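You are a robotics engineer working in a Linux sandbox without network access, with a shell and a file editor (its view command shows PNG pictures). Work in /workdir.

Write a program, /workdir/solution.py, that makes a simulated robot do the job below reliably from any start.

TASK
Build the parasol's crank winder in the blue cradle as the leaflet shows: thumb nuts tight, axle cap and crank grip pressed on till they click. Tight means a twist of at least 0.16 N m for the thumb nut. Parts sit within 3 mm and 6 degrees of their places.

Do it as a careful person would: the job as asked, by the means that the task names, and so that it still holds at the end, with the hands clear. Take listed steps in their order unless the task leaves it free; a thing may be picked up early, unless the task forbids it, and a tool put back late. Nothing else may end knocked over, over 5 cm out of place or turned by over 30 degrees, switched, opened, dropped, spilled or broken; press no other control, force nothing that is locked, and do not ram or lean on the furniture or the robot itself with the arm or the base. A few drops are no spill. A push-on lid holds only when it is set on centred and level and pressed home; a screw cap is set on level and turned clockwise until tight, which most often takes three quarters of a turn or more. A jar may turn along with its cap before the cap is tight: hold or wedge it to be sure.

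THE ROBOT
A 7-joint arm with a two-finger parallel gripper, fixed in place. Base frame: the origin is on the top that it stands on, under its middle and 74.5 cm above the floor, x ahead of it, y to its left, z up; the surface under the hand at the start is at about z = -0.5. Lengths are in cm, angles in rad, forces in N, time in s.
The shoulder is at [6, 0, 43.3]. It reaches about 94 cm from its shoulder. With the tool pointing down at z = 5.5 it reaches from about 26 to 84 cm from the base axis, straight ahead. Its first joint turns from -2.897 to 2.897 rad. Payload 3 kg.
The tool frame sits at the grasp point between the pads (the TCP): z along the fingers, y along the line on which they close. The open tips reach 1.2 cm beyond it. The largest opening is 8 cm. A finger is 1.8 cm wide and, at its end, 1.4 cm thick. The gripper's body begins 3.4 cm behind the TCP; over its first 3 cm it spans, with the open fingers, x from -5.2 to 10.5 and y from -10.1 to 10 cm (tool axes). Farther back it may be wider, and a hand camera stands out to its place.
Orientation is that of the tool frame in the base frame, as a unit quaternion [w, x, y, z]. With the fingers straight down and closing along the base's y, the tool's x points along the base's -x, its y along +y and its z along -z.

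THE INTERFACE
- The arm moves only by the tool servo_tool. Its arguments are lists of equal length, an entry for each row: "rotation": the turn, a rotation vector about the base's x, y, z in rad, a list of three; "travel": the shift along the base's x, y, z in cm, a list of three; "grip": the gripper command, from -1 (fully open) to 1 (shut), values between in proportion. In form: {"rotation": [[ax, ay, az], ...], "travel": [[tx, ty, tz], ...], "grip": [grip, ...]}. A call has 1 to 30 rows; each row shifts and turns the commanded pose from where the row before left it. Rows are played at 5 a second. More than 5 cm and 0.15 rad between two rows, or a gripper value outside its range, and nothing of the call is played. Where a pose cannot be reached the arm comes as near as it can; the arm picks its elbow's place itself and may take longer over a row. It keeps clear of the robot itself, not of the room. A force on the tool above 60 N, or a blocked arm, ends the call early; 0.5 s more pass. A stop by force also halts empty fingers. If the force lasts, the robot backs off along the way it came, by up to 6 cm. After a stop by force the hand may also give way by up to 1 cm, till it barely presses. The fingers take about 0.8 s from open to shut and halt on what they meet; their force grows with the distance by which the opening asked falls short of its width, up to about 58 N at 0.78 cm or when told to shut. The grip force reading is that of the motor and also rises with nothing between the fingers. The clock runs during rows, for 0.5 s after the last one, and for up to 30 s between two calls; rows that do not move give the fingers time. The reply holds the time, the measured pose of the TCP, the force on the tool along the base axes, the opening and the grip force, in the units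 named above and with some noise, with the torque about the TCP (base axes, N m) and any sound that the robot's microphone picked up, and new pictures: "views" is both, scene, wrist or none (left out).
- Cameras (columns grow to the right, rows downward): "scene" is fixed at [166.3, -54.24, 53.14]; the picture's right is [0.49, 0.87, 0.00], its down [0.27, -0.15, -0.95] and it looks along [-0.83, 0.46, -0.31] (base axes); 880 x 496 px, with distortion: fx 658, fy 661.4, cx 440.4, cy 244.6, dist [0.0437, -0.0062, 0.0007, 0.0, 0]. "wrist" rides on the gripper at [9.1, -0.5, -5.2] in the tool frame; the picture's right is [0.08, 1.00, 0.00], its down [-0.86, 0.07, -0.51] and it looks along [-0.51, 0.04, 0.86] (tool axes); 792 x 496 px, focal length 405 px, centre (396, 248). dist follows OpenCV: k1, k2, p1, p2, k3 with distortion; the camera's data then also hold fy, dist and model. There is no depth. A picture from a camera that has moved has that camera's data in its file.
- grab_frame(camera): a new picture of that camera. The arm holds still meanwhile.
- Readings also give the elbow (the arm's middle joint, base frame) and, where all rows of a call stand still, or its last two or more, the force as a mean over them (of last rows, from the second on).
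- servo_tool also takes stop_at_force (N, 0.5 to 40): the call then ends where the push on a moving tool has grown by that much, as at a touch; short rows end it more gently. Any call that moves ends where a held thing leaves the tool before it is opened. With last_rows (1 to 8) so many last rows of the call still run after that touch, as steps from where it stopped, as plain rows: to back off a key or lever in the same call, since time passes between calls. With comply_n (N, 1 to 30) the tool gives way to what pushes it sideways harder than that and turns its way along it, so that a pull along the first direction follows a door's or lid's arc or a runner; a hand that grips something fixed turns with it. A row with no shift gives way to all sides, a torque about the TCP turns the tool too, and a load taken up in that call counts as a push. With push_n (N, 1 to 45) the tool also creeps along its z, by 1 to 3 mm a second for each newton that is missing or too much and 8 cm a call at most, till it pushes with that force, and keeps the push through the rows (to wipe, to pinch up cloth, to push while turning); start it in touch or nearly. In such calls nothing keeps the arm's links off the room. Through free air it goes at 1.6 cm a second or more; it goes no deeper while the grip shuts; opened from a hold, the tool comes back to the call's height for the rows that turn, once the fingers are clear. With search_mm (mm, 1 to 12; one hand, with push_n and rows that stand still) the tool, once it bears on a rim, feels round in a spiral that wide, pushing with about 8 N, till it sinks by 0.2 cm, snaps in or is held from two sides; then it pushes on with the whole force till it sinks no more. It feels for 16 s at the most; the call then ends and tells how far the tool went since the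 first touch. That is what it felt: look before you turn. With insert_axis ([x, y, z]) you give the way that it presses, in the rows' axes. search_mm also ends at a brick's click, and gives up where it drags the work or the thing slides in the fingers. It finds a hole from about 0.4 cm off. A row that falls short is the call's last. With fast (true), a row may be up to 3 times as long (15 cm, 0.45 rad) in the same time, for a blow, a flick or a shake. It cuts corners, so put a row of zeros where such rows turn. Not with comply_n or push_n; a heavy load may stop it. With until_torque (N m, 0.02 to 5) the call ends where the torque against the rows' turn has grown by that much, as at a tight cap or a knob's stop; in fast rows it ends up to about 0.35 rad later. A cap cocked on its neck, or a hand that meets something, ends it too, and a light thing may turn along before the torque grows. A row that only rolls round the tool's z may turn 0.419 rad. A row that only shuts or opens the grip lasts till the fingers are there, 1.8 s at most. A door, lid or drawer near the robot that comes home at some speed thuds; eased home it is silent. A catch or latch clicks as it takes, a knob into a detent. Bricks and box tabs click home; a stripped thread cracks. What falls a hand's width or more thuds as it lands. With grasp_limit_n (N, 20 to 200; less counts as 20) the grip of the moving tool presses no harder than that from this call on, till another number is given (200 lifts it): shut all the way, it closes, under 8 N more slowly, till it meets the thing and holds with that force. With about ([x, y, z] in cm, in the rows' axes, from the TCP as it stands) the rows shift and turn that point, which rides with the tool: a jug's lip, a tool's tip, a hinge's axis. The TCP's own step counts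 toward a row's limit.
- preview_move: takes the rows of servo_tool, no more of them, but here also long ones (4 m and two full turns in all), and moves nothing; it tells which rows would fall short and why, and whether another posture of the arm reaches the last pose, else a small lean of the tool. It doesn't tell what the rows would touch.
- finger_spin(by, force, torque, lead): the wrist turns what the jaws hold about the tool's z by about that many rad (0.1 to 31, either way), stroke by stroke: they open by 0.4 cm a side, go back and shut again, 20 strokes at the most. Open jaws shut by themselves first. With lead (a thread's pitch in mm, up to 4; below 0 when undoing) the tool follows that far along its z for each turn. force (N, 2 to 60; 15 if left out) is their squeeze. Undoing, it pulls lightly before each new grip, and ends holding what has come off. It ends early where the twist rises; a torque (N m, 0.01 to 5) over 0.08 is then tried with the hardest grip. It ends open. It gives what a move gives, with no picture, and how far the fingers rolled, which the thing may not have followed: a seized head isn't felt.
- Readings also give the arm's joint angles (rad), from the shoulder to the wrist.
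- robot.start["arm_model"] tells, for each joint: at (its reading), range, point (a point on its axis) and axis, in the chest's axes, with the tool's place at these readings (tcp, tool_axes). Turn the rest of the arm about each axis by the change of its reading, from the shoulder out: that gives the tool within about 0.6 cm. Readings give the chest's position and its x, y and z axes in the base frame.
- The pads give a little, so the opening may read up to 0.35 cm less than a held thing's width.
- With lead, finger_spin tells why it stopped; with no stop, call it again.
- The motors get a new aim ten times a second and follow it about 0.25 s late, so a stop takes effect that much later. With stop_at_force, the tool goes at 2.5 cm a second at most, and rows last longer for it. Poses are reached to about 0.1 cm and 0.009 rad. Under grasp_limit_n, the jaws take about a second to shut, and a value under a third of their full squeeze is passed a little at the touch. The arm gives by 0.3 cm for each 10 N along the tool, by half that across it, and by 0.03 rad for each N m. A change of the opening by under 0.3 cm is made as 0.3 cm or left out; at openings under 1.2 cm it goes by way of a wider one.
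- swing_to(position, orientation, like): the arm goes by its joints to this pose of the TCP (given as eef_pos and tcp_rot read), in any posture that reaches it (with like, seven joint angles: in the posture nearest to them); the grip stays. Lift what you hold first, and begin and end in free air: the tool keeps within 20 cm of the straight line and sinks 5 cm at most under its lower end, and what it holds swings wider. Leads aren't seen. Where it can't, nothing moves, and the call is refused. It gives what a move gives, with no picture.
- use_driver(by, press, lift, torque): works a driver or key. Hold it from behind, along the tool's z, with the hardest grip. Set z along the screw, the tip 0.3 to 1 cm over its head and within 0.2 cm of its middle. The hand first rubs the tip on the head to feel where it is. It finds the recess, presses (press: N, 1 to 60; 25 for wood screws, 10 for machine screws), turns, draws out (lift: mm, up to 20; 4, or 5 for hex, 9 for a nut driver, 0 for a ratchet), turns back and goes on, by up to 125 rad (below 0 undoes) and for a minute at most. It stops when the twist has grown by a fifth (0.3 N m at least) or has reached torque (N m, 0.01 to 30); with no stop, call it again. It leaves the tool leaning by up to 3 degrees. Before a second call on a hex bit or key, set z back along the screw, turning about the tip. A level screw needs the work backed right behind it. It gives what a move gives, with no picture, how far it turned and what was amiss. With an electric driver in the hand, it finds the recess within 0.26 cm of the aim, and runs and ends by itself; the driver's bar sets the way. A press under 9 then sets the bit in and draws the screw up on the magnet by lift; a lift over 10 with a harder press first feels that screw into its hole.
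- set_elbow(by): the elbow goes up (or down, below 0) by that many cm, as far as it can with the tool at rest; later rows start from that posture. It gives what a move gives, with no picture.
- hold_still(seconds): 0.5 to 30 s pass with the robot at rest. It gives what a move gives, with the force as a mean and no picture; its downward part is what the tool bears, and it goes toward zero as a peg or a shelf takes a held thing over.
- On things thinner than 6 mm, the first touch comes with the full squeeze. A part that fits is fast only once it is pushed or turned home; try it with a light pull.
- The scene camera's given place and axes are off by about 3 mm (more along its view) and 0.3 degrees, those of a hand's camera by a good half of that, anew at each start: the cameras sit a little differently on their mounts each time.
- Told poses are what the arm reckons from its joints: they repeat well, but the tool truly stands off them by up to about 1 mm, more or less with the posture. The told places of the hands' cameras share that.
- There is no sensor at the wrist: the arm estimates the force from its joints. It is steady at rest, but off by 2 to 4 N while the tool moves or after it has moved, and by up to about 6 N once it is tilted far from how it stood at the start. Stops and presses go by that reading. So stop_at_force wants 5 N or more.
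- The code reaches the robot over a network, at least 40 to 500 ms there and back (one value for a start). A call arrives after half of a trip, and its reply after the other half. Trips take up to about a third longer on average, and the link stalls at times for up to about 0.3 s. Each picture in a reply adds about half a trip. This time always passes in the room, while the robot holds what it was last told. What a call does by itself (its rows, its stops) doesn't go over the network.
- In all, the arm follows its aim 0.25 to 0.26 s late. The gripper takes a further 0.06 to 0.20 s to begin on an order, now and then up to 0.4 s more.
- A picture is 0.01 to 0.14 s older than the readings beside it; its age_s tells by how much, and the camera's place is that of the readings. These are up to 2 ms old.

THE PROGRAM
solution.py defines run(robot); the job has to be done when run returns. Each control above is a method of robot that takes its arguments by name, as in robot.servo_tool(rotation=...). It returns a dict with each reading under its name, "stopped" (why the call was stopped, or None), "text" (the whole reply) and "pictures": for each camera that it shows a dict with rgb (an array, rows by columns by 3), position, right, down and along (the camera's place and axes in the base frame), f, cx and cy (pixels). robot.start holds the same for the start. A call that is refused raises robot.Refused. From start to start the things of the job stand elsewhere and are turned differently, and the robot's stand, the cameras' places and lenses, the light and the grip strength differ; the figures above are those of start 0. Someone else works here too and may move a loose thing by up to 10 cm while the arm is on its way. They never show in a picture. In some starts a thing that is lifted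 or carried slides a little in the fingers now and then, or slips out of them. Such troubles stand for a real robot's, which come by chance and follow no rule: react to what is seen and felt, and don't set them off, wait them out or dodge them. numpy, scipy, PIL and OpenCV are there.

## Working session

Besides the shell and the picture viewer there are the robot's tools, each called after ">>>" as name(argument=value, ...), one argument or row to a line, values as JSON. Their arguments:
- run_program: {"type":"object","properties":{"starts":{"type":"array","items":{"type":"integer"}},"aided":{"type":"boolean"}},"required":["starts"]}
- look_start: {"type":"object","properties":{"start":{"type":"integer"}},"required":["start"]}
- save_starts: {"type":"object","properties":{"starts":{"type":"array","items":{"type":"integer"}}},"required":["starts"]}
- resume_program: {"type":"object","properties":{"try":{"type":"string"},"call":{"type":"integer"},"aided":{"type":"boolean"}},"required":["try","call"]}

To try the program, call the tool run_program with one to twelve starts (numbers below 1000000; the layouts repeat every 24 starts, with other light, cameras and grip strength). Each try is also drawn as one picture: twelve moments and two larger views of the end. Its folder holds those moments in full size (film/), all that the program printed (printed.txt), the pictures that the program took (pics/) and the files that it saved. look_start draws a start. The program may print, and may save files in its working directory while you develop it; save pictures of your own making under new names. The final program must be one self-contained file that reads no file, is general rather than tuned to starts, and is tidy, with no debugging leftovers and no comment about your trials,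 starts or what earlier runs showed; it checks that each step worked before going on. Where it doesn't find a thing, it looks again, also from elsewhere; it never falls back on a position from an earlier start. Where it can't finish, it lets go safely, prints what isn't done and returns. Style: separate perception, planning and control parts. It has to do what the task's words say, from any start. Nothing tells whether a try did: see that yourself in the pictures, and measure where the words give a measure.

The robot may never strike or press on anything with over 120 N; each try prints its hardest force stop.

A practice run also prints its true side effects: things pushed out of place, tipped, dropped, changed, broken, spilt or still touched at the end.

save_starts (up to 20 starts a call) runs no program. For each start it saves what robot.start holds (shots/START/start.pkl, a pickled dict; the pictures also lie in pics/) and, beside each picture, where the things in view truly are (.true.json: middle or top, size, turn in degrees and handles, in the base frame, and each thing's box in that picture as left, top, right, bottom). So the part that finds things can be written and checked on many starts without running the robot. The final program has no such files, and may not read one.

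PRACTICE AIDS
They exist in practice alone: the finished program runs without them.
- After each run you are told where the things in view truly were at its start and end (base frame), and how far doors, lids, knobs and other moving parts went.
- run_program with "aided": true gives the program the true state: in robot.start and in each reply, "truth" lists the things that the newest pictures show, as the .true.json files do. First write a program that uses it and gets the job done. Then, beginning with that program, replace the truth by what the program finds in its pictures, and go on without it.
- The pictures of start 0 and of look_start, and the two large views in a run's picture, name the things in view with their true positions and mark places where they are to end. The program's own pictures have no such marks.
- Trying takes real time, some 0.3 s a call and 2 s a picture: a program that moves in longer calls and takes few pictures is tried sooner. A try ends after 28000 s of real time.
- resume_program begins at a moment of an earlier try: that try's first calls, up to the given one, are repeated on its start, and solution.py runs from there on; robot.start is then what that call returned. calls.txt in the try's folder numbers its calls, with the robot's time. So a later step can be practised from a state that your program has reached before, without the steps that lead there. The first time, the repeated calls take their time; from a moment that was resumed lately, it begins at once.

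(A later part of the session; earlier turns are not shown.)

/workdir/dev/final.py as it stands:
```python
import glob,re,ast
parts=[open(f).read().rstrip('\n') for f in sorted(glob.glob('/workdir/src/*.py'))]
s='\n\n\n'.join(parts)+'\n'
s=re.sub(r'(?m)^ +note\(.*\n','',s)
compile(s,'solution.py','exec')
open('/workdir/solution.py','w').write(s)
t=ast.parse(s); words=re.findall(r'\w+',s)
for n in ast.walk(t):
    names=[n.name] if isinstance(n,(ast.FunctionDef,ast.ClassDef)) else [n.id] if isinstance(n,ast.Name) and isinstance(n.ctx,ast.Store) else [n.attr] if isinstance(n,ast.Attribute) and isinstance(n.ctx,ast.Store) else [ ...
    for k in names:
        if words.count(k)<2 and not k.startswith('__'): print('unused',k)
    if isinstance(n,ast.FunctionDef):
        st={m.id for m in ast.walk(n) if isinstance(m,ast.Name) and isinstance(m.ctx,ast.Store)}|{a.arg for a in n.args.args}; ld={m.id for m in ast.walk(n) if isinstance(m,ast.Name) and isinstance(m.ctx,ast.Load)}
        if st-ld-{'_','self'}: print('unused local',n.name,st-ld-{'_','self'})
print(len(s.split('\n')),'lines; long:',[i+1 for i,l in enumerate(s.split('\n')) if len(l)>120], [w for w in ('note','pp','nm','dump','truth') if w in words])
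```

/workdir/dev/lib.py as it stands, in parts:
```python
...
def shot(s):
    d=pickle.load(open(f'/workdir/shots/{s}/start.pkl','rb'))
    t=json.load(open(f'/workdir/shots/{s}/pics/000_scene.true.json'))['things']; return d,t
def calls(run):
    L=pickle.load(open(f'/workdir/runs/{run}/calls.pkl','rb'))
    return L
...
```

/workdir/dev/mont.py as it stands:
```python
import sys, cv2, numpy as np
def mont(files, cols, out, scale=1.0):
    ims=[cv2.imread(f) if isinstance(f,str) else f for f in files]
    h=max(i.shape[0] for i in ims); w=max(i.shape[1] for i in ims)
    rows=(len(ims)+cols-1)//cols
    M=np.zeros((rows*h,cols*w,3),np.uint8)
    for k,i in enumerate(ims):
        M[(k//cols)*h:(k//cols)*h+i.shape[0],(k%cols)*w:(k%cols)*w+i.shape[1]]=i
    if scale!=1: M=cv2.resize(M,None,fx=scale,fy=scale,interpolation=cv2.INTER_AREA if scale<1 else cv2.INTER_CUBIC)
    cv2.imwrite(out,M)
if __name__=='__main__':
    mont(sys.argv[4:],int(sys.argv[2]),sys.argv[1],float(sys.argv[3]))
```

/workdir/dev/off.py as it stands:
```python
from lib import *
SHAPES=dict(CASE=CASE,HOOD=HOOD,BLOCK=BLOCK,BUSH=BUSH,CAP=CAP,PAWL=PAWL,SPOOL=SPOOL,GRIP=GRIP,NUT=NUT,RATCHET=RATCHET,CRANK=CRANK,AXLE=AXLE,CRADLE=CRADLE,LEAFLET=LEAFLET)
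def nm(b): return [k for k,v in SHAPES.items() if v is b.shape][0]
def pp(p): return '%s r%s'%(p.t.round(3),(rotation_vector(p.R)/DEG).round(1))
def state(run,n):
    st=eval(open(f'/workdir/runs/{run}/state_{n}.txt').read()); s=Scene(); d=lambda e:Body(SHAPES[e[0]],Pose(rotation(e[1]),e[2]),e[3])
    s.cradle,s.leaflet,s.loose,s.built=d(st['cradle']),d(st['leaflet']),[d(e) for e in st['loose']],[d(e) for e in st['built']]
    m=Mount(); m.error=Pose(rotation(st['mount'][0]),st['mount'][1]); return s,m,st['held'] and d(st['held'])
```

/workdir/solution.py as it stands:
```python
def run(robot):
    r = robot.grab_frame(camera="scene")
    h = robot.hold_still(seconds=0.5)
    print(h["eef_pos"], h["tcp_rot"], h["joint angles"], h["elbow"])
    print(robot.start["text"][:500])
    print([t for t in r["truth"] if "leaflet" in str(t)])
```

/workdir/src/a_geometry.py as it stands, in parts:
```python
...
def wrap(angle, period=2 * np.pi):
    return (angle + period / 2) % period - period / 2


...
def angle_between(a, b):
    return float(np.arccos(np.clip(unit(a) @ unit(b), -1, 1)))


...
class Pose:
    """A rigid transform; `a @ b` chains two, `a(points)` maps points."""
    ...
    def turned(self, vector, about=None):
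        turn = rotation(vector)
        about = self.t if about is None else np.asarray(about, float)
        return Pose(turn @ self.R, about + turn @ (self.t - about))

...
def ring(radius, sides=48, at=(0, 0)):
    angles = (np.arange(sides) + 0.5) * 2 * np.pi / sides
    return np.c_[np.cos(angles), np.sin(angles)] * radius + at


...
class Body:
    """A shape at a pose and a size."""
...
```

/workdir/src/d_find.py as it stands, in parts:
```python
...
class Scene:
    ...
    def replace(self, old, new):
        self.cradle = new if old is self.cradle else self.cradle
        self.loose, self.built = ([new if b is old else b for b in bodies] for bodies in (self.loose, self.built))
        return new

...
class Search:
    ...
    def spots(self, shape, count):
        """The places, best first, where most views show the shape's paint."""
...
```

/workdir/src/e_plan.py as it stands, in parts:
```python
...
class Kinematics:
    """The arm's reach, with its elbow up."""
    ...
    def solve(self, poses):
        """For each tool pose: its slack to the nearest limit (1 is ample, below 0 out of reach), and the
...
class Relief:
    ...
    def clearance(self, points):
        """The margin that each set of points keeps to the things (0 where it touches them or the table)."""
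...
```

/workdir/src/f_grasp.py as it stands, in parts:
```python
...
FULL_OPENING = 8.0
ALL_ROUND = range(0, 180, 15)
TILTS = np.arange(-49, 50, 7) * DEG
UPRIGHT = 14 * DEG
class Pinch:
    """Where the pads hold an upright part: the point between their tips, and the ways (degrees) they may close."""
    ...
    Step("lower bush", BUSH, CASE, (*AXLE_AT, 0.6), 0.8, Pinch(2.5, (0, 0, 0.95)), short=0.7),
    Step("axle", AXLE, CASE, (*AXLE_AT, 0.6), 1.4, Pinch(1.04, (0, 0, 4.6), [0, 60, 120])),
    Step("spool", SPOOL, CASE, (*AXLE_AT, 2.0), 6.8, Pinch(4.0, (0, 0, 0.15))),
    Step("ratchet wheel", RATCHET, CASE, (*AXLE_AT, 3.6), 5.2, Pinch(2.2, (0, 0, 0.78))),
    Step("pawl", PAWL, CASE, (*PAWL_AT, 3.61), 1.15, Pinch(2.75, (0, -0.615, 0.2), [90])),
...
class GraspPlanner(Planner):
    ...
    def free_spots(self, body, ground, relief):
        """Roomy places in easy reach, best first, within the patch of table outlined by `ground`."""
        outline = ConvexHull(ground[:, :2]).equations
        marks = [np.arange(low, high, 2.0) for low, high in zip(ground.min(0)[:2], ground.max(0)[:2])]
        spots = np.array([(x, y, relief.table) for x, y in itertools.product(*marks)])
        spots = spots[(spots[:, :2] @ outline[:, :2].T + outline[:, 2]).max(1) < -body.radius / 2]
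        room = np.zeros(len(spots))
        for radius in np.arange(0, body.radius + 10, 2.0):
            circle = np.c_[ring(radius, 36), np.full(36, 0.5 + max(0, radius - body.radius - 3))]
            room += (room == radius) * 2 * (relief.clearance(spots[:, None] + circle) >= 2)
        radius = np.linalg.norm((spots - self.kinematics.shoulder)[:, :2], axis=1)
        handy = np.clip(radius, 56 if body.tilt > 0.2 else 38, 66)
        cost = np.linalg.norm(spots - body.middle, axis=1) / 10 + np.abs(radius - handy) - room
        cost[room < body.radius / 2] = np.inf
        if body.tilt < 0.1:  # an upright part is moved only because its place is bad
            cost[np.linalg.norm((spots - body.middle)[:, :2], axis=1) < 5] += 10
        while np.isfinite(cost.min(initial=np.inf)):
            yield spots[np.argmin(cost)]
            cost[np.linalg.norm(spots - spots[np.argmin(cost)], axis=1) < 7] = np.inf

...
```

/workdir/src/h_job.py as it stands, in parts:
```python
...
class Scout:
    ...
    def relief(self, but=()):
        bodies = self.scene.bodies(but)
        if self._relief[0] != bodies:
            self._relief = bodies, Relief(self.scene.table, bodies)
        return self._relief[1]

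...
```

>>> resume_program(
  try="052_start2401",
  call=149,
  aided=true,
)

```text
start 2401: the program ran to its end; ended at 250 s after 2 calls; force stops 0; side effects: none; picture: runs/057_start2401/film.png
truly, at the start (base frame, cm): green winder case middle [19.6, -17.0, 3.3], turned -82.0 degrees; brass bush middle [32.5, 6.8, 0.6], turned 174.0 degrees; hex axle middle [35.7, -7.1, 4.7], turned -90.0 degrees; cord spool middle [44.0, 30.2, 0.7], turned 13.0 degrees; ratchet wheel middle [32.4, 23.7, 0.5], turned -94.0 degrees; red pawl middle [61.7, 30.5, 0.4], turned -164.0 degrees; green hood middle [62.4, 17.9, 2.4], turned 93.0 degrees; brass bush middle [29.4, 3.5, 0.6], turned 28.0 degrees; crank arm middle [28.4, 27.8, 1.3], turned 43.0 degrees; thumb nut middle [70.3, 20.7, 0.5], turned -152.0 degrees; thumb nut middle [57.5, 31.7, 0.5], turned -83.0 degrees; red axle cap middle [35.0, 17.2, 0.6], turned -51.0 degrees; crank grip middle [81.1, 1.3, 1.0], turned 153.0 degrees; leaflet middle [57.3, -16.3, 12.7], turned -150.0 degrees; wooden axle block middle [35.7, -7.1, 1.2], turned -179.0 degrees
truly, at the end (base frame, cm): green winder case middle [47.7, 13.8, 4.2], turned -150.0 degrees; brass bush middle [32.5, 6.8, 0.6], turned 174.0 degrees; hex axle middle [35.7, -7.1, 4.7], turned -90.0 degrees; cord spool middle [44.0, 30.2, 0.7], turned 13.0 degrees; ratchet wheel middle [32.4, 23.7, 0.5], turned -94.0 degrees; red pawl middle [61.7, 30.5, 0.4], turned -164.0 degrees; green hood middle [62.4, 17.9, 2.4], turned 93.0 degrees; brass bush middle [25.9, -32.9, 0.6], turned 8.0 degrees; crank arm middle [28.4, 27.8, 1.3], turned 43.0 degrees; thumb nut middle [70.3, 20.7, 0.5], turned -152.0 degrees; thumb nut middle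 [57.5, 31.7, 0.5], turned -83.0 degrees; red axle cap middle [35.0, 17.2, 0.6], turned -51.0 degrees; crank grip middle [81.1, 1.3, 1.0], turned 153.0 degrees; wooden axle block middle [35.7, -7.1, 1.2], turned -179.0 degrees; leaflet middle [58.5, -16.5, 12.7], turned -147.0 degrees
[27.3, -33.9, 29.95] [-0.001, 0.484, 0.875, 0.001] [0.981, 0.541, -1.93, 2.655, 0.71, 0.836, -0.517] [20.1, 7.23, 71.9]
time: 248.7
eef_pos: [27.31, -33.87, 29.96]
tcp_rot: [0.0, 0.484, 0.875, 0.001]
contact_force: [0.9, -1.1, -1.3]
wrist_torque: [0.26, 0.15, -0.11]
opening: 3.44
gripper_force: 0.2
joint angles: [0.983, 0.541, -1.932, 2.655, 0.71, 0.836, -0.515]
elbow: [20.1, 7.23, 71.9]
joints allow a turn about the tool's z of: [2.967, -3.491]
chest position: [0.01, -0.0, 43.3]
chest axes: [[1.0, 0.0, 0.0], [0.0, 1.0, 0.0], [0.0, 0.0, 1.0]]
[{'name': 'leaflet', 'centre': [58.5, -16.5, 12.7], 'size': [40.9, 18.8, 25.8], 'yaw': -147.0, 'tilt': 0, 'foot_top_z': [-0.2, 25.7]}]
```

>>> resume_program(
  try="052_start2401",
  call=144,
  aided=true,
)

```text
start 2401: the program ran to its end; ended at 242 s after 2 calls; force stops 0; side effects: cw bush1 is still touched; picture: runs/058_start2401/film.png
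truly, at the start (base frame, cm): green winder case middle [19.6, -17.0, 3.3], turned -82.0 degrees; brass bush middle [32.5, 6.8, 0.6], turned 174.0 degrees; hex axle middle [35.7, -7.1, 4.7], turned -90.0 degrees; cord spool middle [44.0, 30.2, 0.7], turned 13.0 degrees; ratchet wheel middle [32.4, 23.7, 0.5], turned -94.0 degrees; red pawl middle [61.7, 30.5, 0.4], turned -164.0 degrees; green hood middle [62.4, 17.9, 2.4], turned 93.0 degrees; brass bush middle [29.4, 3.5, 0.6], turned 28.0 degrees; crank arm middle [28.4, 27.8, 1.3], turned 43.0 degrees; thumb nut middle [70.3, 20.7, 0.5], turned -152.0 degrees; thumb nut middle [57.5, 31.7, 0.5], turned -83.0 degrees; red axle cap middle [35.0, 17.2, 0.6], turned -51.0 degrees; crank grip middle [81.1, 1.3, 1.0], turned 153.0 degrees; leaflet middle [57.3, -16.3, 12.7], turned -150.0 degrees; wooden axle block middle [35.7, -7.1, 1.2], turned -179.0 degrees
truly, at the end (base frame, cm): green winder case middle [47.7, 13.8, 4.2], turned -150.0 degrees; brass bush middle [32.5, 6.8, 0.6], turned 174.0 degrees; hex axle middle [35.7, -7.1, 4.7], turned -90.0 degrees; cord spool middle [44.0, 30.2, 0.7], turned 13.0 degrees; ratchet wheel middle [32.4, 23.7, 0.5], turned -94.0 degrees; red pawl middle [61.7, 30.5, 0.4], turned -164.0 degrees; green hood middle [62.4, 17.9, 2.4], turned 93.0 degrees; brass bush middle [25.9, -33.0, 1.9], turned 8.0 degrees; crank arm middle [28.4, 27.8, 1.3], turned 43.0 degrees; thumb nut middle [70.3, 20.7, 0.5], turned -152.0 degrees; thumb nut middle [57.5, 31.7, 0.5], turned -83.0 degrees; red axle cap middle [35.0, 17.2, 0.6], turned -51.0 degrees; crank grip middle [81.1, 1.3, 1.0], turned 153.0 degrees; wooden axle block middle [35.7, -7.1, 1.2], turned -179.0 degrees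; leaflet middle [58.3, -16.2, 12.7], turned -148.0 degrees
[26.1, -32.99, 2.72] [-0.121, 0.045, 0.992, 0.004] [-0.23, 0.82, -0.48, 2.429, 0.925, 0.281, -1.45] [32.5, -10.07, 59.5]
time: 240.9
eef_pos: [26.11, -32.98, 2.71]
tcp_rot: [-0.121, 0.045, 0.992, 0.004]
contact_force: [-0.4, 0.0, -1.1]
wrist_torque: [0.2, -0.16, 0.04]
opening: 2.54
gripper_force: 40.4
joint angles: [-0.23, 0.82, -0.48, 2.429, 0.925, 0.281, -1.45]
elbow: [32.5, -10.07, 59.5]
joints allow a turn about the tool's z of: [3.665, -3.665]
chest position: [0.01, -0.0, 43.3]
chest axes: [[1.0, 0.0, 0.0], [0.0, 1.0, 0.0], [0.0, 0.0, 1.0]]
[{'name': 'leaflet', 'centre': [58.3, -16.2, 12.7], 'size': [40.9, 18.8, 25.8], 'yaw': -148.0, 'tilt': 0, 'foot_top_z': [-0.2, 25.7]}]
```

```bash
cd /workdir && python3 dev/final.py && cat > dev/v52.py <<'E'
exec(open('/workdir/dev/lib.py').read())
st=shot(1)[0]; K=Kinematics(st); m=st['arm_model']
def fk(q):
    T=Pose(); P=[];A=[]
    for p,a,at,v in zip(m['point'],m['axis'],m['at'],q):
        P.append(T(p)); A.append(T.R@a); T=T@Pose().turned(np.array(a)*(v-at),about=p)
    return np.array(P)+st['chest position'],np.array(A),T(m['tcp'])+st['chest position']
if __name__=='__main__':
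  lf=Body(LEAFLET,Pose.at(52.734,-7.985,-0.2,-150*DEG),1.02)
  u,w=np.meshgrid(np.linspace(-20,20,81),np.linspace(28.65,0,58))
  L=lf(np.stack([u,w*np.sin(LEAFLET_LEAN),0.45+w*np.cos(LEAFLET_LEAN)],-1)).reshape(-1,3)
  print('corners',L[0],L[80])
  for pos,qq,q in (([21.4,-26.12,2.64],[-0.117,0.115,0.986,0.011],[-0.367,0.735,-0.274,2.604,1.154,0.105,-1.522]),([26.11,-32.98,2.71],[-0.121,0.045,0.992,0.004],[-0.23,0.82,-0.48,2.429,0.925,0.281,-1.45])):
    P,A,t=fk(q); print('tcp',t,'elbow',P[3],'wrist',P[4],'hinge',A[5])
    T=Pose(Rotation.from_quat([*qq[1:],qq[0]]).as_matrix(),pos); s,b=K.solve([T])
    d=np.linalg.norm(b[0][:,None]-L,axis=2).min(1); print('planned',d.reshape(4,5).round(1)); print(b[0][2],b[0][12])
    for sgn in (1,-1):
      print([round(float(np.linalg.norm(P[4]+sh*(P[3]-P[4])+sgn*sd*6.5*A[5]-L,axis=1).min()),1) for sh,sd in ((0,0),(0.25,0),(0.02,1),(0.2,0.9))])
E
python3 dev/v52.py; ls runs/058_start2401/film runs/058_start2401/pics
```

```text
unused local ignored {'shape'}
2259 lines; long: [] []
corners [ 77.707 -10.439  25.567] [ 42.373 -30.839  25.567]
tcp [ 21.356 -26.131   2.625] elbow [ 30.471 -11.811  61.425] wrist [ 27.706 -18.502  22.817] hinge [ 0.956 -0.178 -0.233]
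planned [[20.8 22.7 23.6 23.4 22.1]
 [23.9 25.9 27.  27.3 26.6]
 [25.6 26.  25.2 23.2 20.2]
 [27.9 28.6 28.1 26.5 23.9]]
[ 17.611 -28.162  24.721] [ 16.9   -21.624  25.982]
[15.7, 20.6, 10.5, 15.0]
[15.7, 20.6, 22.1, 24.7]
tcp [ 26.094 -32.986   2.7  ] elbow [ 32.482 -10.124  59.516] wrist [ 30.81  -24.599  23.038] hinge [ 0.97   0.034 -0.239]
planned [[19.7 19.8 19.  17.4 15. ]
 [21.9 22.6 22.7 21.9 20.5]
 [21.7 20.3 18.  14.9 11.2]
 [23.9 23.2 21.6 19.1 16.1]]
[ 22.699 -31.651  24.907] [ 23.871 -25.106  25.481]
[10.9, 16.2, 5.8, 11.1]
[10.9, 16.2, 17.4, 19.9]
runs/058_start2401/film:
00_231s.png
01_231s.png
02_231s.png
03_241s.png
04_241s.png
05_241s.png
06_241s.png
07_241s.png
08_241s.png
09_242s.png
10_242s.png
11_242s.png

runs/058_start2401/pics:
172_scene.json
172_scene.png
```

View /workdir/runs/058_start2401/pics/001_scene.png

```text
The path /workdir/runs/058_start2401/pics/001_scene.png does not exist. Please provide a valid path.
```

```bash
cd /workdir && cat > dev/v53.py <<'E'
__name__='x'
exec(open('/workdir/dev/v52.py').read())
import glob,os
rows=[]
u,w=np.meshgrid(np.linspace(-20,20,41),np.linspace(28.65,0,30))
for f in sorted(glob.glob('runs/0[45]*/calls.pkl')):
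    run=f.split('/')[1]
    if int(run[:3])<42: continue
    try: C=calls(run)
    except Exception as e: continue
    lf=None
    for n,kw,r in C:
        for t in (r.get('truth') or []):
            if t['name']=='leaflet' and lf is None:
                s=t['size'][0]/40.06; lf=Body(LEAFLET,Pose.at(*t['centre'][:2],t['foot_top_z'][0],t['yaw']*DEG)@Pose.at(y=-t['size'][1]/2),s)
    if lf is None: continue
    L=lf(np.stack([u,w*np.sin(LEAFLET_LEAN),0.45+w*np.cos(LEAFLET_LEAN)],-1)).reshape(-1,3)
    best=(99,)
    for i,(n,kw,r) in enumerate(C):
        if n!='servo_tool' or 'joint angles' not in r: continue
        q=r['joint angles']; qq=r['tcp_rot']; T=Pose(Rotation.from_quat([*qq[1:],qq[0]]).as_matrix(),r['eef_pos'])
        P,A,t=fk(q); s,b=K.solve([T]); b=b[0]
        fl=T.t-K.hand*T.axis
        sw=angle_between(P[4]-fl,b[2]-fl); al=angle_between(b[4]-fl,b[2]-fl)
        real=min(np.linalg.norm(P[4]+sh*(P[3]-P[4])+sd*6.5*A[5]-L,axis=1).min() for sh,sd in ((0,0),(0.25,0),(0.02,1),(0.2,0.9)))
        plan=np.linalg.norm(b[:,None]-L,axis=2).min()
        rows.append((sw,al,real,plan,q[2],T.t[2]))
        if real<best[0]: best=(round(real,1),round(plan,1),i,T.t.round(0),round(sw,2),round(al,2))
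    print(run,best)
R=np.array(rows); np.save('/tmp/sw.npy',R)
for lo,hi in ((0.2,0.3),(0.3,0.5),(0.5,0.7),(0.7,0.85),(0.85,1.0),(1.0,1.3),(1.3,2.1)):
    m=(R[:,1]>=lo)&(R[:,1]<hi)&(R[:,5]<12)
    if m.any(): print(lo,hi,m.sum(),np.percentile(R[m,0],[50,90,99,100]).round(2))
E
python3 dev/v53.py 2>&1 | sed 's/np.float64//g' | tail -70
```

```text
042_start12 ((9.0), (8.9), 26, array([43., -3.,  1.]), 1.3, 1.37)
043_start0 ((14.1), (15.8), 822, array([46., 19.,  2.]), 0.57, 0.35)
043_start15 ((8.4), (4.5), 438, array([72., 45.,  1.]), 0.05, 0.74)
043_start17 ((5.8), (4.0), 632, array([44., -7.,  2.]), 1.06, 1.27)
043_start19 ((17.8), (17.0), 103, array([39., 29.,  1.]), 0.95, 1.05)
043_start21 ((15.1), (13.1), 323, array([ 71., -41.,   4.]), 0.07, 0.31)
043_start5 ((16.2), (10.1), 662, array([57., -8.,  1.]), 0.04, 0.64)
044_start133 ((10.8), (9.2), 465, array([42., 37.,  2.]), 0.63, 0.87)
044_start16 ((15.7), (14.6), 201, array([38., 39.,  1.]), 0.7, 0.9)
044_start18 ((17.6), (12.8), 318, array([19., 48.,  2.]), 0.04, 0.87)
044_start22 ((16.8), (17.6), 89, array([34., 31.,  3.]), 0.72, 0.62)
044_start23 ((11.2), (6.5), 82, array([81., 27.,  6.]), 0.1, 0.59)
044_start44 ((13.7), (10.8), 612, array([ 38., -25.,   1.]), 0.83, 1.24)
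045_start133 ((10.5), (7.9), 235, array([71., 42.,  2.]), 0.25, 0.63)
046_start241 ((11.1), (9.1), 81, array([ 21., -24.,   1.]), 0.23, 0.6)
046_start246 ((16.0), (14.2), 218, array([38., 34.,  1.]), 0.7, 0.96)
046_start247 ((9.1), (6.6), 363, array([25., 76.,  6.]), 0.18, 0.37)
046_start248 ((19.6), (22.2), 700, array([49., 21., 13.]), 0.77, 0.25)
046_start249 ((16.9), (14.8), 640, array([54., 24.,  1.]), 0.35, 0.85)
046_start250 ((17.0), (10.0), 224, array([56., 40.,  1.]), 0.14, 0.67)
047_start267 ((17.2), (11.0), 221, array([ 40., -20.,   1.]), 0.59, 1.28)
047_start270 ((15.3), (16.1), 628, array([51., 36.,  1.]), 0.55, 0.48)
047_start272 ((19.4), (21.7), 739, array([48., 21., 13.]), 0.69, 0.25)
047_start277 ((13.8), (12.2), 459, array([45., 32.,  1.]), 0.62, 0.89)
047_start279 ((11.3), (7.9), 490, array([72., 45.,  1.]), 0.25, 0.68)
047_start281 ((17.5), (9.0), 327, array([44., -7.,  5.]), 0.44, 1.44)
048_start277 ((32.1), (30.8), 6, array([47., 14., 10.]), 0.53, 0.91)
049_start181 ((12.5), (7.9), 737, array([71., 42.,  2.]), 0.02, 0.62)
049_start277 ((10.8), (8.1), 684, array([71., 42.,  2.]), 0.23, 0.63)
049_start279 ((10.5), (7.5), 478, array([72., 45.,  1.]), 0.16, 0.69)
049_start299 ((14.9), (8.2), 613, array([ 65., -24.,   1.]), 0.15, 0.68)
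049_start302 ((17.3), (14.8), 364, array([ 43., -44.,   7.]), 0.36, 0.74)
049_start314 ((12.8), (11.0), 525, array([ 31., -29.,   1.]), 3.07, 0.82)
050_start314 ((14.9), (13.0), 2, array([ 31., -29.,   3.]), 3.09, 0.81)
051_start336 ((16.4), (15.5), 670, array([45., 21.,  3.]), 0.19, 0.33)
051_start340 ((15.8), (9.9), 621, array([73., 38.,  2.]), 0.09, 0.48)
051_start343 ((8.2), (6.1), 415, array([24., 77.,  6.]), 0.12, 0.36)
051_start345 ((14.9), (13.2), 577, array([62., 24.,  1.]), 0.47, 0.71)
051_start352 ((15.9), (8.6), 792, array([33., 46.,  1.]), 0.0, 0.87)
051_start355 ((15.6), (12.4), 213, array([53.,  4.,  1.]), 0.25, 0.71)
053_start2401 ((10.8), (9.3), 86, array([ 21., -24.,   1.]), 0.27, 0.58)
053_start2410 ((12.5), (10.0), 218, array([56., 40.,  1.]), 0.33, 0.67)
053_start372 ((12.8), (7.3), 505, array([ 62., -12.,   1.]), 0.08, 0.71)
053_start377 ((15.5), (15.4), 369, array([44., -4., 14.]), 0.88, 0.89)
0.2 0.3 346 [0.1  0.54 0.92 0.94]
0.3 0.5 414 [0.16 0.55 2.8  3.07]
0.5 0.7 1554 [0.21 0.44 0.93 1.98]
0.7 0.85 3807 [0.29 0.54 1.05 3.14]
0.85 1.0 4921 [0.46 0.82 1.73 2.5 ]
1.0 1.3 1637 [0.47 0.95 1.43 2.  ]
1.3 2.1 1421 [0.48 1.22 1.87 2.23]
```

```bash
cd /workdir && cat > dev/v54.py <<'E'
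exec(open('/workdir/dev/lib.py').read())
import glob
out=[]
for f in sorted(glob.glob('runs/0[2345]*/calls.pkl')):
    run=f.split('/')[1]
    try: C=calls(run)
    except Exception as e: continue
    last=None; state=0; ax=None
    for i,(n,kw,r) in enumerate(C):
        if 'eef_pos' in r:
            qq=r['tcp_rot']; T=Pose(Rotation.from_quat([*qq[1:],qq[0]]).as_matrix(),r['eef_pos']); op=r['opening']; ty=np.degrees(np.arctan2(T.R[1,1],T.R[0,1]))
        if n=='grab_frame':
            tr={t['name']:t for t in r.get('truth') or []}
            t=tr.get('ratchet wheel')
            if t:
                if state==1: rec.append(round(wrap(ty-t['yaw']-rec[1],60))); state=2
                elif state==3:
                    cs=tr.get('green winder case'); a=tr.get('hex axle'); sp=tr.get('cord spool')
                    rec.append(round(wrap(rel-t['yaw']-rec[1],60))); rec.append([x and cs and round(wrap(x['yaw']-cs['yaw'],60)) for x in (t,a,sp)]); out.append(rec); state=0
                last=t
        if n=='servo_tool' and last:
            g=kw['grip'][-1]
            if state==0 and g==1 and np.linalg.norm(T.t-last['centre'])<2.2 and last['centre'][2]<1.5 and last['tilt']<5 and 1.8<op<2.5: state=1; rec=[run,round((ty-last['yaw'])%60)]
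            elif state in(1,2) and g<1: state=3 if state==2 else 0; rel=ty
for o in sorted(out,key=lambda o:(o[1]+5)%60): print(*o)
E
python3 dev/v54.py | paste - - | column -t -s$'\t'; grep -n "def table_outline" -A10 src/d_find.py
```

```text
154:    def table_outline(self):
155-        """Points that are surely on the table, whose edges run about along the leaflet's, judged by what is on it."""
156-        points = self.leaflet.pose.inv([np.zeros(3), *[body.middle for body in self.bodies()]])
157-        low, high = points.min(0), points.max(0)
158-        corners = [(side, depth + 0.08 * abs(side - across), 0)
159-                   for across, depth, _ in points for side in (0.9 * low[0], 0.9 * high[0])]
160-        return list(self.leaflet.pose([*points, *corners]))
161-
162-    def admits(self, body):
163-        """Whether a body could be there: not inside known ones, in the air, or where it was looked for in vain."""
164-        def sunk(depth):bash: column: command not found
```

```bash
cd /workdir && python3 dev/v54.py | sed 's/_start/:/' | paste - - - 
```

```text
032:2 59 1 1 [0, 1, 0]	036:5 59 1 2 [-1, -1, -2]	030:13 0 0 0 [0, 0, 0]
031:1 0 0 0 [0, 0, 0]	031:2 60 1 1 [-1, -1, -1]	031:4 60 0 0 [0, 0, 0]
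032:6 60 1 1 [-1, -1, -1]	032:8 0 0 0 [0, -1, -1]	032:9 60 -1 0 [0, 0, 1]
036:12 60 0 0 [0, 0, 0]	036:7 60 -1 -1 [0, 3, 2]	036:8 0 0 0 [0, 0, 4]
043:17 0 0 1 [0, -1, -1]	044:133 0 0 0 [0, 0, -1]	044:23 0 1 1 [0, 0, 1]
044:44 0 0 1 [0, 0, 0]	047:272 0 0 0 [0, -1, -1]	047:281 60 0 0 [0, -1, 0]
049:181 60 0 1 [-1, -1, -1]	049:314 0 0 0 [0, 0, 0]	053:372 60 0 -1 [0, -1, 0]
044:22 1 -1 -1 [0, -1, 1]	046:241 1 -1 -2 [1, 0, 1]	046:248 1 -1 -1 [-1, 0, -1]
043:5 14 1 1 [0, -2, -1]	049:299 14 1 1 [0, -2, 3]	030:3 15 0 -1 [0, -1, 0]
031:27 15 0 0 [0, 0, 0]	039:10 15 0 -1 [0, -2, 0]	043:15 15 0 -1 [1, 2, 2]
046:247 15 0 -1 [1, 2, 2]	047:267 15 0 0 [0, -1, -1]	047:279 15 0 0 [0, -2, -2]
053:2410 15 0 -14 [14, 21, 29]	049:279 16 -1 -1 [0, -1, -2]	053:2401 16 0 -2 [1, 1, 2]
025:0 30 -1 0 [0, 0, 0]	036:14 30 0 0 [0, -1, -1]	046:250 30 -1 0 [0, -1, -3]
047:270 30 -1 0 [0, 0, 0]	047:277 30 0 0 [0, -1, -2]	049:277 30 1 0 [0, 1, 1]
049:302 30 0 -1 [0, 1, -1]	051:343 30 15 17 [-19, -16, -15]	051:345 30 0 0 [0, 0, 1]
051:352 30 0 0 [0, -1, -1]	053:377 30 -11 -11 [0, 0, 0]	046:246 44 1 1 [-1, -1, 0]
051:343 44 1 2 [-1, -4, -5]	043:0 45 0 0 [0, 2, 1]	043:19 45 0 1 [0, -1, -2]
043:21 45 0 1 [0, 1, 0]	044:16 45 1 1 [0, -2, -2]	044:18 45 0 1 [-1, -1, -1]
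046:249 45 1 1 [-1, -1, 0]	051:340 45 1 1 [0, 0, 1]	051:336 46 0 15 [-15, -22, -30]
```

```bash
cd /workdir && grep -n "===== spool" -A48 runs/053_start2410/printed.txt | cut -c1-170; python3 - <<'E'
exec(open('/workdir/dev/lib.py').read())
C=calls('053_start2410'); on=0
for i,(n,kw,r) in enumerate(C):
    if n=='grab_frame':
        tr={t['name']:t for t in r.get('truth') or []}
        t=tr.get('ratchet wheel')
        if t and t['centre'][2]>3: on+=1
        if 0<on<4: print(i,[(k[:4],tr[k]['centre'],tr[k]['yaw'],tr[k]['tilt']) for k in ('ratchet wheel','hex axle','cord spool','green winder case') if k in tr])
    elif n=='servo_tool' and 0<on<2:
        qq=r['tcp_rot']; T=Pose(Rotation.from_quat([*qq[1:],qq[0]]).as_matrix(),r['eef_pos'])
        print(i,r['time'],r['eef_pos'],round(np.degrees(np.arctan2(T.R[1,1],T.R[0,1])),1),r['contact_force'],r['wrist_torque'],r['opening'],str(r['stopped'])[:30],{k:v for k,v in kw.items() if k not in('travel','rotation','grip')})
E
```

```text
254 [('ratc', [56.1, 24.5, 11.4], -55.0, 0), ('hex ', [56.1, 24.5, 5.0], 65.0, 0), ('cord', [56.1, 24.5, 3.1], -176.0, 0), ('gree', [56.7, 24.6, 3.6], 5.0, 0)]
255 409.0 [56.13, 24.48, 11.49] -160.3 [-1.0, -1.4, 0.7] [0.01, -0.18, 0.06] 2.13 None {}
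256 409.9 [56.11, 24.46, 11.54] -160.8 [-0.8, -1.7, 1.0] [0.19, -0.07, -0.02] 2.13 None {}
257 410.9 [56.12, 24.46, 11.54] -160.8 [-0.7, -1.8, 1.0] [0.2, -0.06, -0.05] 2.13 None {}
258 411.9 [56.12, 24.46, 11.54] -160.8 [-0.8, -1.7, 1.0] [0.21, -0.07, 0.0] 2.13 None {}
259 412.8 [56.12, 24.46, 11.54] -160.8 [-0.8, -1.7, 1.0] [0.19, -0.08, -0.01] 2.13 None {}
260 419.7 [56.2, 24.56, 6.09] -160.8 [0.0, -1.6, 0.9] [0.24, 0.02, 0.34] 1.94 stopped in row 30: the force o {'stop_at_force': 10}
261 421.4 [56.15, 24.53, 6.09] -160.8 [0.0, -1.4, 0.7] [0.2, 0.04, 0.26] 2.81 None {'grasp_limit_n': 200}
262 422.7 [56.11, 24.53, 8.59] -160.8 [0.1, -1.1, -0.9] [0.18, 0.01, 0.18] 2.81 None {}
264 425.5 [55.83, 24.8, 10.32] -159.8 [-0.3, -0.9, 0.0] [0.13, -0.18, 0.05] 7.98 None {'stop_at_force': 14}
265 426.6 [55.6, 25.14, 12.0] -158.8 [0.6, -1.1, -0.6] [0.06, 0.08, 0.07] 7.98 None {}
266 [('ratc', [56.2, 24.6, 4.6], -42.0, 0), ('hex ', [56.2, 24.6, 5.0], 85.0, 0), ('cord', [56.2, 24.6, 3.1], -147.0, 0), ('gree', [56.7, 24.6, 3.6], 4.0, 0)]
269 [('ratc', [56.2, 24.6, 4.6], -42.0, 0), ('hex ', [56.2, 24.6, 5.0], 85.0, 0), ('cord', [56.2, 24.6, 3.1], -147.0, 0), ('gree', [56.7, 24.6, 3.6], 4.0, 0)]
```

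```bash
cd /workdir && cat dev/plan_all.py | head -40; cat dev/ed.py; cp -r src /tmp/src_v1 && cp -r src dev/src_v1 && python3 - <<'E'
import re
p='src/f_grasp.py'; s=open(p).read()
a='Pinch(2.2, (0, 0, 0.78))'; assert s.count(a)==1
s=s.replace(a,'Pinch(2.2, (0, 0, 0.78), ACROSS_FLATS)')
a='Pinch(1.04, (0, 0, 4.6), [0, 60, 120])'; assert s.count(a)==1
s=s.replace(a,'Pinch(1.04, (0, 0, 4.6), ACROSS_FLATS)')
s=s.replace('ALL_ROUND = range(0, 180, 15)\n','ALL_ROUND, ACROSS_FLATS = range(0, 180, 15), range(0, 180, 60)\n')
a='        cost[room < body.radius / 2] = np.inf\n'; assert s.count(a)==1
s=s.replace(a,'''        forearm = np.c_[ring(20, 36), np.full(36, 20)]  # how far it may swing out over a spot
        cost[relief.clearance(spots[:, None] + forearm) < 2] += 8
'''+a)
open(p,'w').write(s)
E
diff -r src /tmp/src_v1
```

```text
from off import *
N={'green winder case':CASE,'brass bush':BUSH,'hex axle':AXLE,'cord spool':SPOOL,'ratchet wheel':RATCHET,'red pawl':PAWL,'green hood':HOOD,'crank arm':CRANK,'thumb nut':NUT,'red axle cap':CAP,'crank grip':GRIP,'wooden axle block':BLOCK}
print({k:len(s.rests) for k,s in SHAPES.items() if k not in('CRADLE','LEAFLET')})
for st in map(int,sys.argv[1:]):
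    d,T=shot(st); LAY=pickle.load(open('/workdir/dev/layouts.pkl','rb'))[st%24]
    t=[t for t in LAY if 'case' in t['name']][0]; sc=t['size'][0]/13.6; z=t['foot_top_z'][0]
    V=[View(d['pictures'][k],Mount()) for k in('wrist','scene')]
    c=[p for v in V for p,a,b in blue_patches(v,z+0.8) if abs(a/19/sc-1)<0.15 and abs(b/11/sc-1)<0.25]
    if not c: print(st,'no cradle'); continue
    s=Scene(); t=[t for t in LAY if t['name']=='leaflet'][0]
    s.leaflet=Body(LEAFLET,Pose.at(*t['centre'][:2],z,t['yaw']*DEG)@Pose.at(y=-t['size'][1]/2),t['size'][0]/40)
    p=c[0]; p=p@Pose.at(yaw=np.pi*(p.R[:,0]@s.leaflet.pose.R[:,0]<0)); s.cradle=Body(CRADLE,p,sc)
    for t in LAY:
        if t['name'] in N:
            sh=N[t['name']]; r=sh.rests[1 if sh is GRIP else 0]
            s.loose.append(Body(sh,Pose.at(*t['centre'][:2],z+0.4*sc*(sh is AXLE),t['yaw']*DEG)@Pose(r.R,r.t*sc),sc))
    P=GraspPlanner(d); places=np.array(s.table_outline()); out=[]; t0=time.time()
    for step in STEPS:
        b=[b for b in s.loose if b.shape is step.shape][-1]; h=s.fixed(step.host); seat=Pose.at(*h(step.seat),h.pose.yaw); s.loose.remove(b); rel=Relief(z,s.bodies())
        for k in range(3):
            f=P.fittings(step,b,seat,rel)
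            o=f[0] if f else next(P.settings_down(step,b,seat,P.any_grasps(b,rel),places,rel),None)
            if not o: out.append(nm(b)+' STUCK g%d s%d'%(len(P.any_grasps(b,rel)),len(list(P.free_spots(b,places,rel))))); break
            g,goal=o; held=b.moved_to(g.hold.inv); hull=np.r_[hand_points(g.width),held(b.shape.bulk)]
            a,e=b.pose@g.hold,(goal@g.hold).shifted(UP*(step.entry*sc*bool(f)+1.2))
            if not next(P.low_routes(a,e,rel,hull,held(b.shape.bulk)),None): out.append(nm(b)+(' high' if next(P.routes(a,e,rel,hull),None) else ' NOROUTE'))
            if out and 'NOROUTE' in out[-1]: print(P.kinematics.unroll(a),P.kinematics.unroll(e),P.assess([a.shifted(UP*k) for k in (0,2,5,10)]+[e.shifted(UP*k) for k in (0,3)],rel,hull)); out.append('')
            if k==2 and not f: print(b.pose.axis,P.kinematics.polar(b.middle),sorted({round(angle_between(q.hold.axis,-UP)/DEG) for q in P.any_grasps(b,rel)}))
            tl=lambda p:round(angle_between((p@g.hold).axis,-UP)/DEG)
            if not f or step.shape is GRIP: out.append('%s%s(%d,%d)'%(nm(b).lower(),'!'*bool(f),tl(b.pose),tl(goal)))
            if f: break
            b=b.moved_to(goal)
        else: out.append(nm(b)+' LOOP')
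        s.built.append(b.moved_to(seat))
    print(st,'%.2f r%.0f'%(sc,P.kinematics.polar(p.t)[1]),s.leaflet.pose.inv(p.t)[:2].round(),'%.0fs'%(time.time()-t0),*out,flush=True)
def edit(path,*pairs):
    path=path if path[0]=='/' else '/workdir/'+path; s=open(path).read()
    for a,b in pairs:
        if isinstance(a,tuple):
            i=s.index(a[0]); j=s.index(a[1],i) if a[1] else len(s); s=s[:i]+b+s[j:]
        else:
            assert s.count(a)==1,(path,a,s.count(a)); s=s.replace(a,b)
    open(path,'w').write(s)
diff -r src/f_grasp.py /tmp/src_v1/f_grasp.py
7c7
< ALL_ROUND, ACROSS_FLATS = range(0, 180, 15), range(0, 180, 60)
---
> ALL_ROUND = range(0, 180, 15)
125c125
<     Step("axle", AXLE, CASE, (*AXLE_AT, 0.6), 1.4, Pinch(1.04, (0, 0, 4.6), ACROSS_FLATS)),
---
>     Step("axle", AXLE, CASE, (*AXLE_AT, 0.6), 1.4, Pinch(1.04, (0, 0, 4.6), [0, 60, 120])),
127c127
<     Step("ratchet wheel", RATCHET, CASE, (*AXLE_AT, 3.6), 5.2, Pinch(2.2, (0, 0, 0.78), ACROSS_FLATS)),
---
>     Step("ratchet wheel", RATCHET, CASE, (*AXLE_AT, 3.6), 5.2, Pinch(2.2, (0, 0, 0.78))),
203,204d202
<         forearm = np.c_[ring(20, 36), np.full(36, 20)]  # how far it may swing out over a spot
<         cost[relief.clearance(spots[:, None] + forearm) < 2] += 8
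```

```bash
cd /workdir/dev && nproc && (for k in 0 1 2 3; do timeout 560 python3 plan_all.py $(seq $k 4 23) > /tmp/pa_$k.txt 2>&1 & done; wait); cat /tmp/pa_?.txt | grep -v '^{' | sort -n | cut -c1-200
```

```text
2
0 1.00 r53 [ -2. -21.] 49s case(28,28) nut(35,35) crank(0,0) grip(7,7) grip!(35,48)
1 1.07 r44 [ -7. -22.] 47s case(21,21) CASE high bush(14,14) hood(0,0) grip(14,14) grip!(35,50)
2 1.01 r48 [ -6. -21.] 24s pawl(0,0) hood(14,14) grip!(35,50)
3 no cradle
4 1.07 r47 [  1. -22.] 33s ratchet(21,21) crank(14,14) grip(14,14) grip!(28,56)
5 1.08 r46 [ -0. -19.] 39s case(14,14) nut(21,21) grip(7,7) grip!(35,50)
6 1.01 r50 [ -2. -21.] 32s hood(21,21) crank(7,7) cap(42,42) grip!(28,55)
7 1.07 r43 [ -1. -19.] 49s bush(7,7) ratchet(14,14) hood(14,14) nut(14,14) bush(7,7) grip!(49,34)
8 1.00 r52 [  8. -21.] 55s bush(21,21) pawl(35,35) bush(14,14) crank(14,14) cap(35,35) grip!(35,48)
9 0.97 r52 [ -3. -21.] 45s bush(35,35) hood(21,21) grip(0,0) grip!(49,34)
10 0.99 r56 [ -9. -21.] 33s case(28,28) pawl(0,0) grip(7,7) grip!(28,55)
11 0.93 r52 [ -3. -21.] 46s bush(14,14) spool(14,14) pawl(7,7) grip(7,7) grip!(28,56)
12 1.08 r48 [ -2. -18.] 54s case(21,21) pawl(0,0) hood(14,14) crank(14,14) grip(7,7) grip!(42,41)
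13 1.07 r44 [  3. -20.] 18s cap(42,42) grip!(35,50)
14 1.06 r52 [ -7. -22.] 47s spool(14,14) hood(7,7) crank(28,28) grip(0,0) grip!(28,56)
15 1.00 r37 [ -4. -20.] 59s bush(14,14) pawl(21,21) nut(21,21) cap(7,7) grip(7,7) grip!(42,41)
16 no cradle
17 0.95 r43 [ -4. -16.] 44s pawl(0,0) hood(7,7) nut(14,14) bush(21,21) crank(28,28) grip!(28,56)
18 1.07 r48 [ -0. -17.] 35s bush(14,14) cap(21,21) grip!(42,41)
19 0.94 r44 [ -6. -19.] 60s case(0,0) spool(0,0) hood(0,0) bush(14,14) grip(14,14) grip!(49,37)
20 1.07 r48 [ -0. -21.] 35s hood(35,35) nut(14,14) crank(0,0) grip(7,7) grip!(49,34)
21 1.03 r46 [  4. -22.] 23s pawl(7,7) crank(21,21) grip!(28,55)
22 0.97 r52 [  2. -20.] 36s case(21,21) bush(14,14) nut(14,14) grip!(28,56)
23 1.00 r44 [  1. -17.] 16s case(14,14) grip(0,0) grip!(49,34)
```

```bash
cd /workdir && python3 dev/final.py && cp solution.py dev/final_v2.py
grep -n "note(\|dump(\|truth\|open(" solution.py
```

```text
unused local ignored {'shape'}
2261 lines; long: [] []
```

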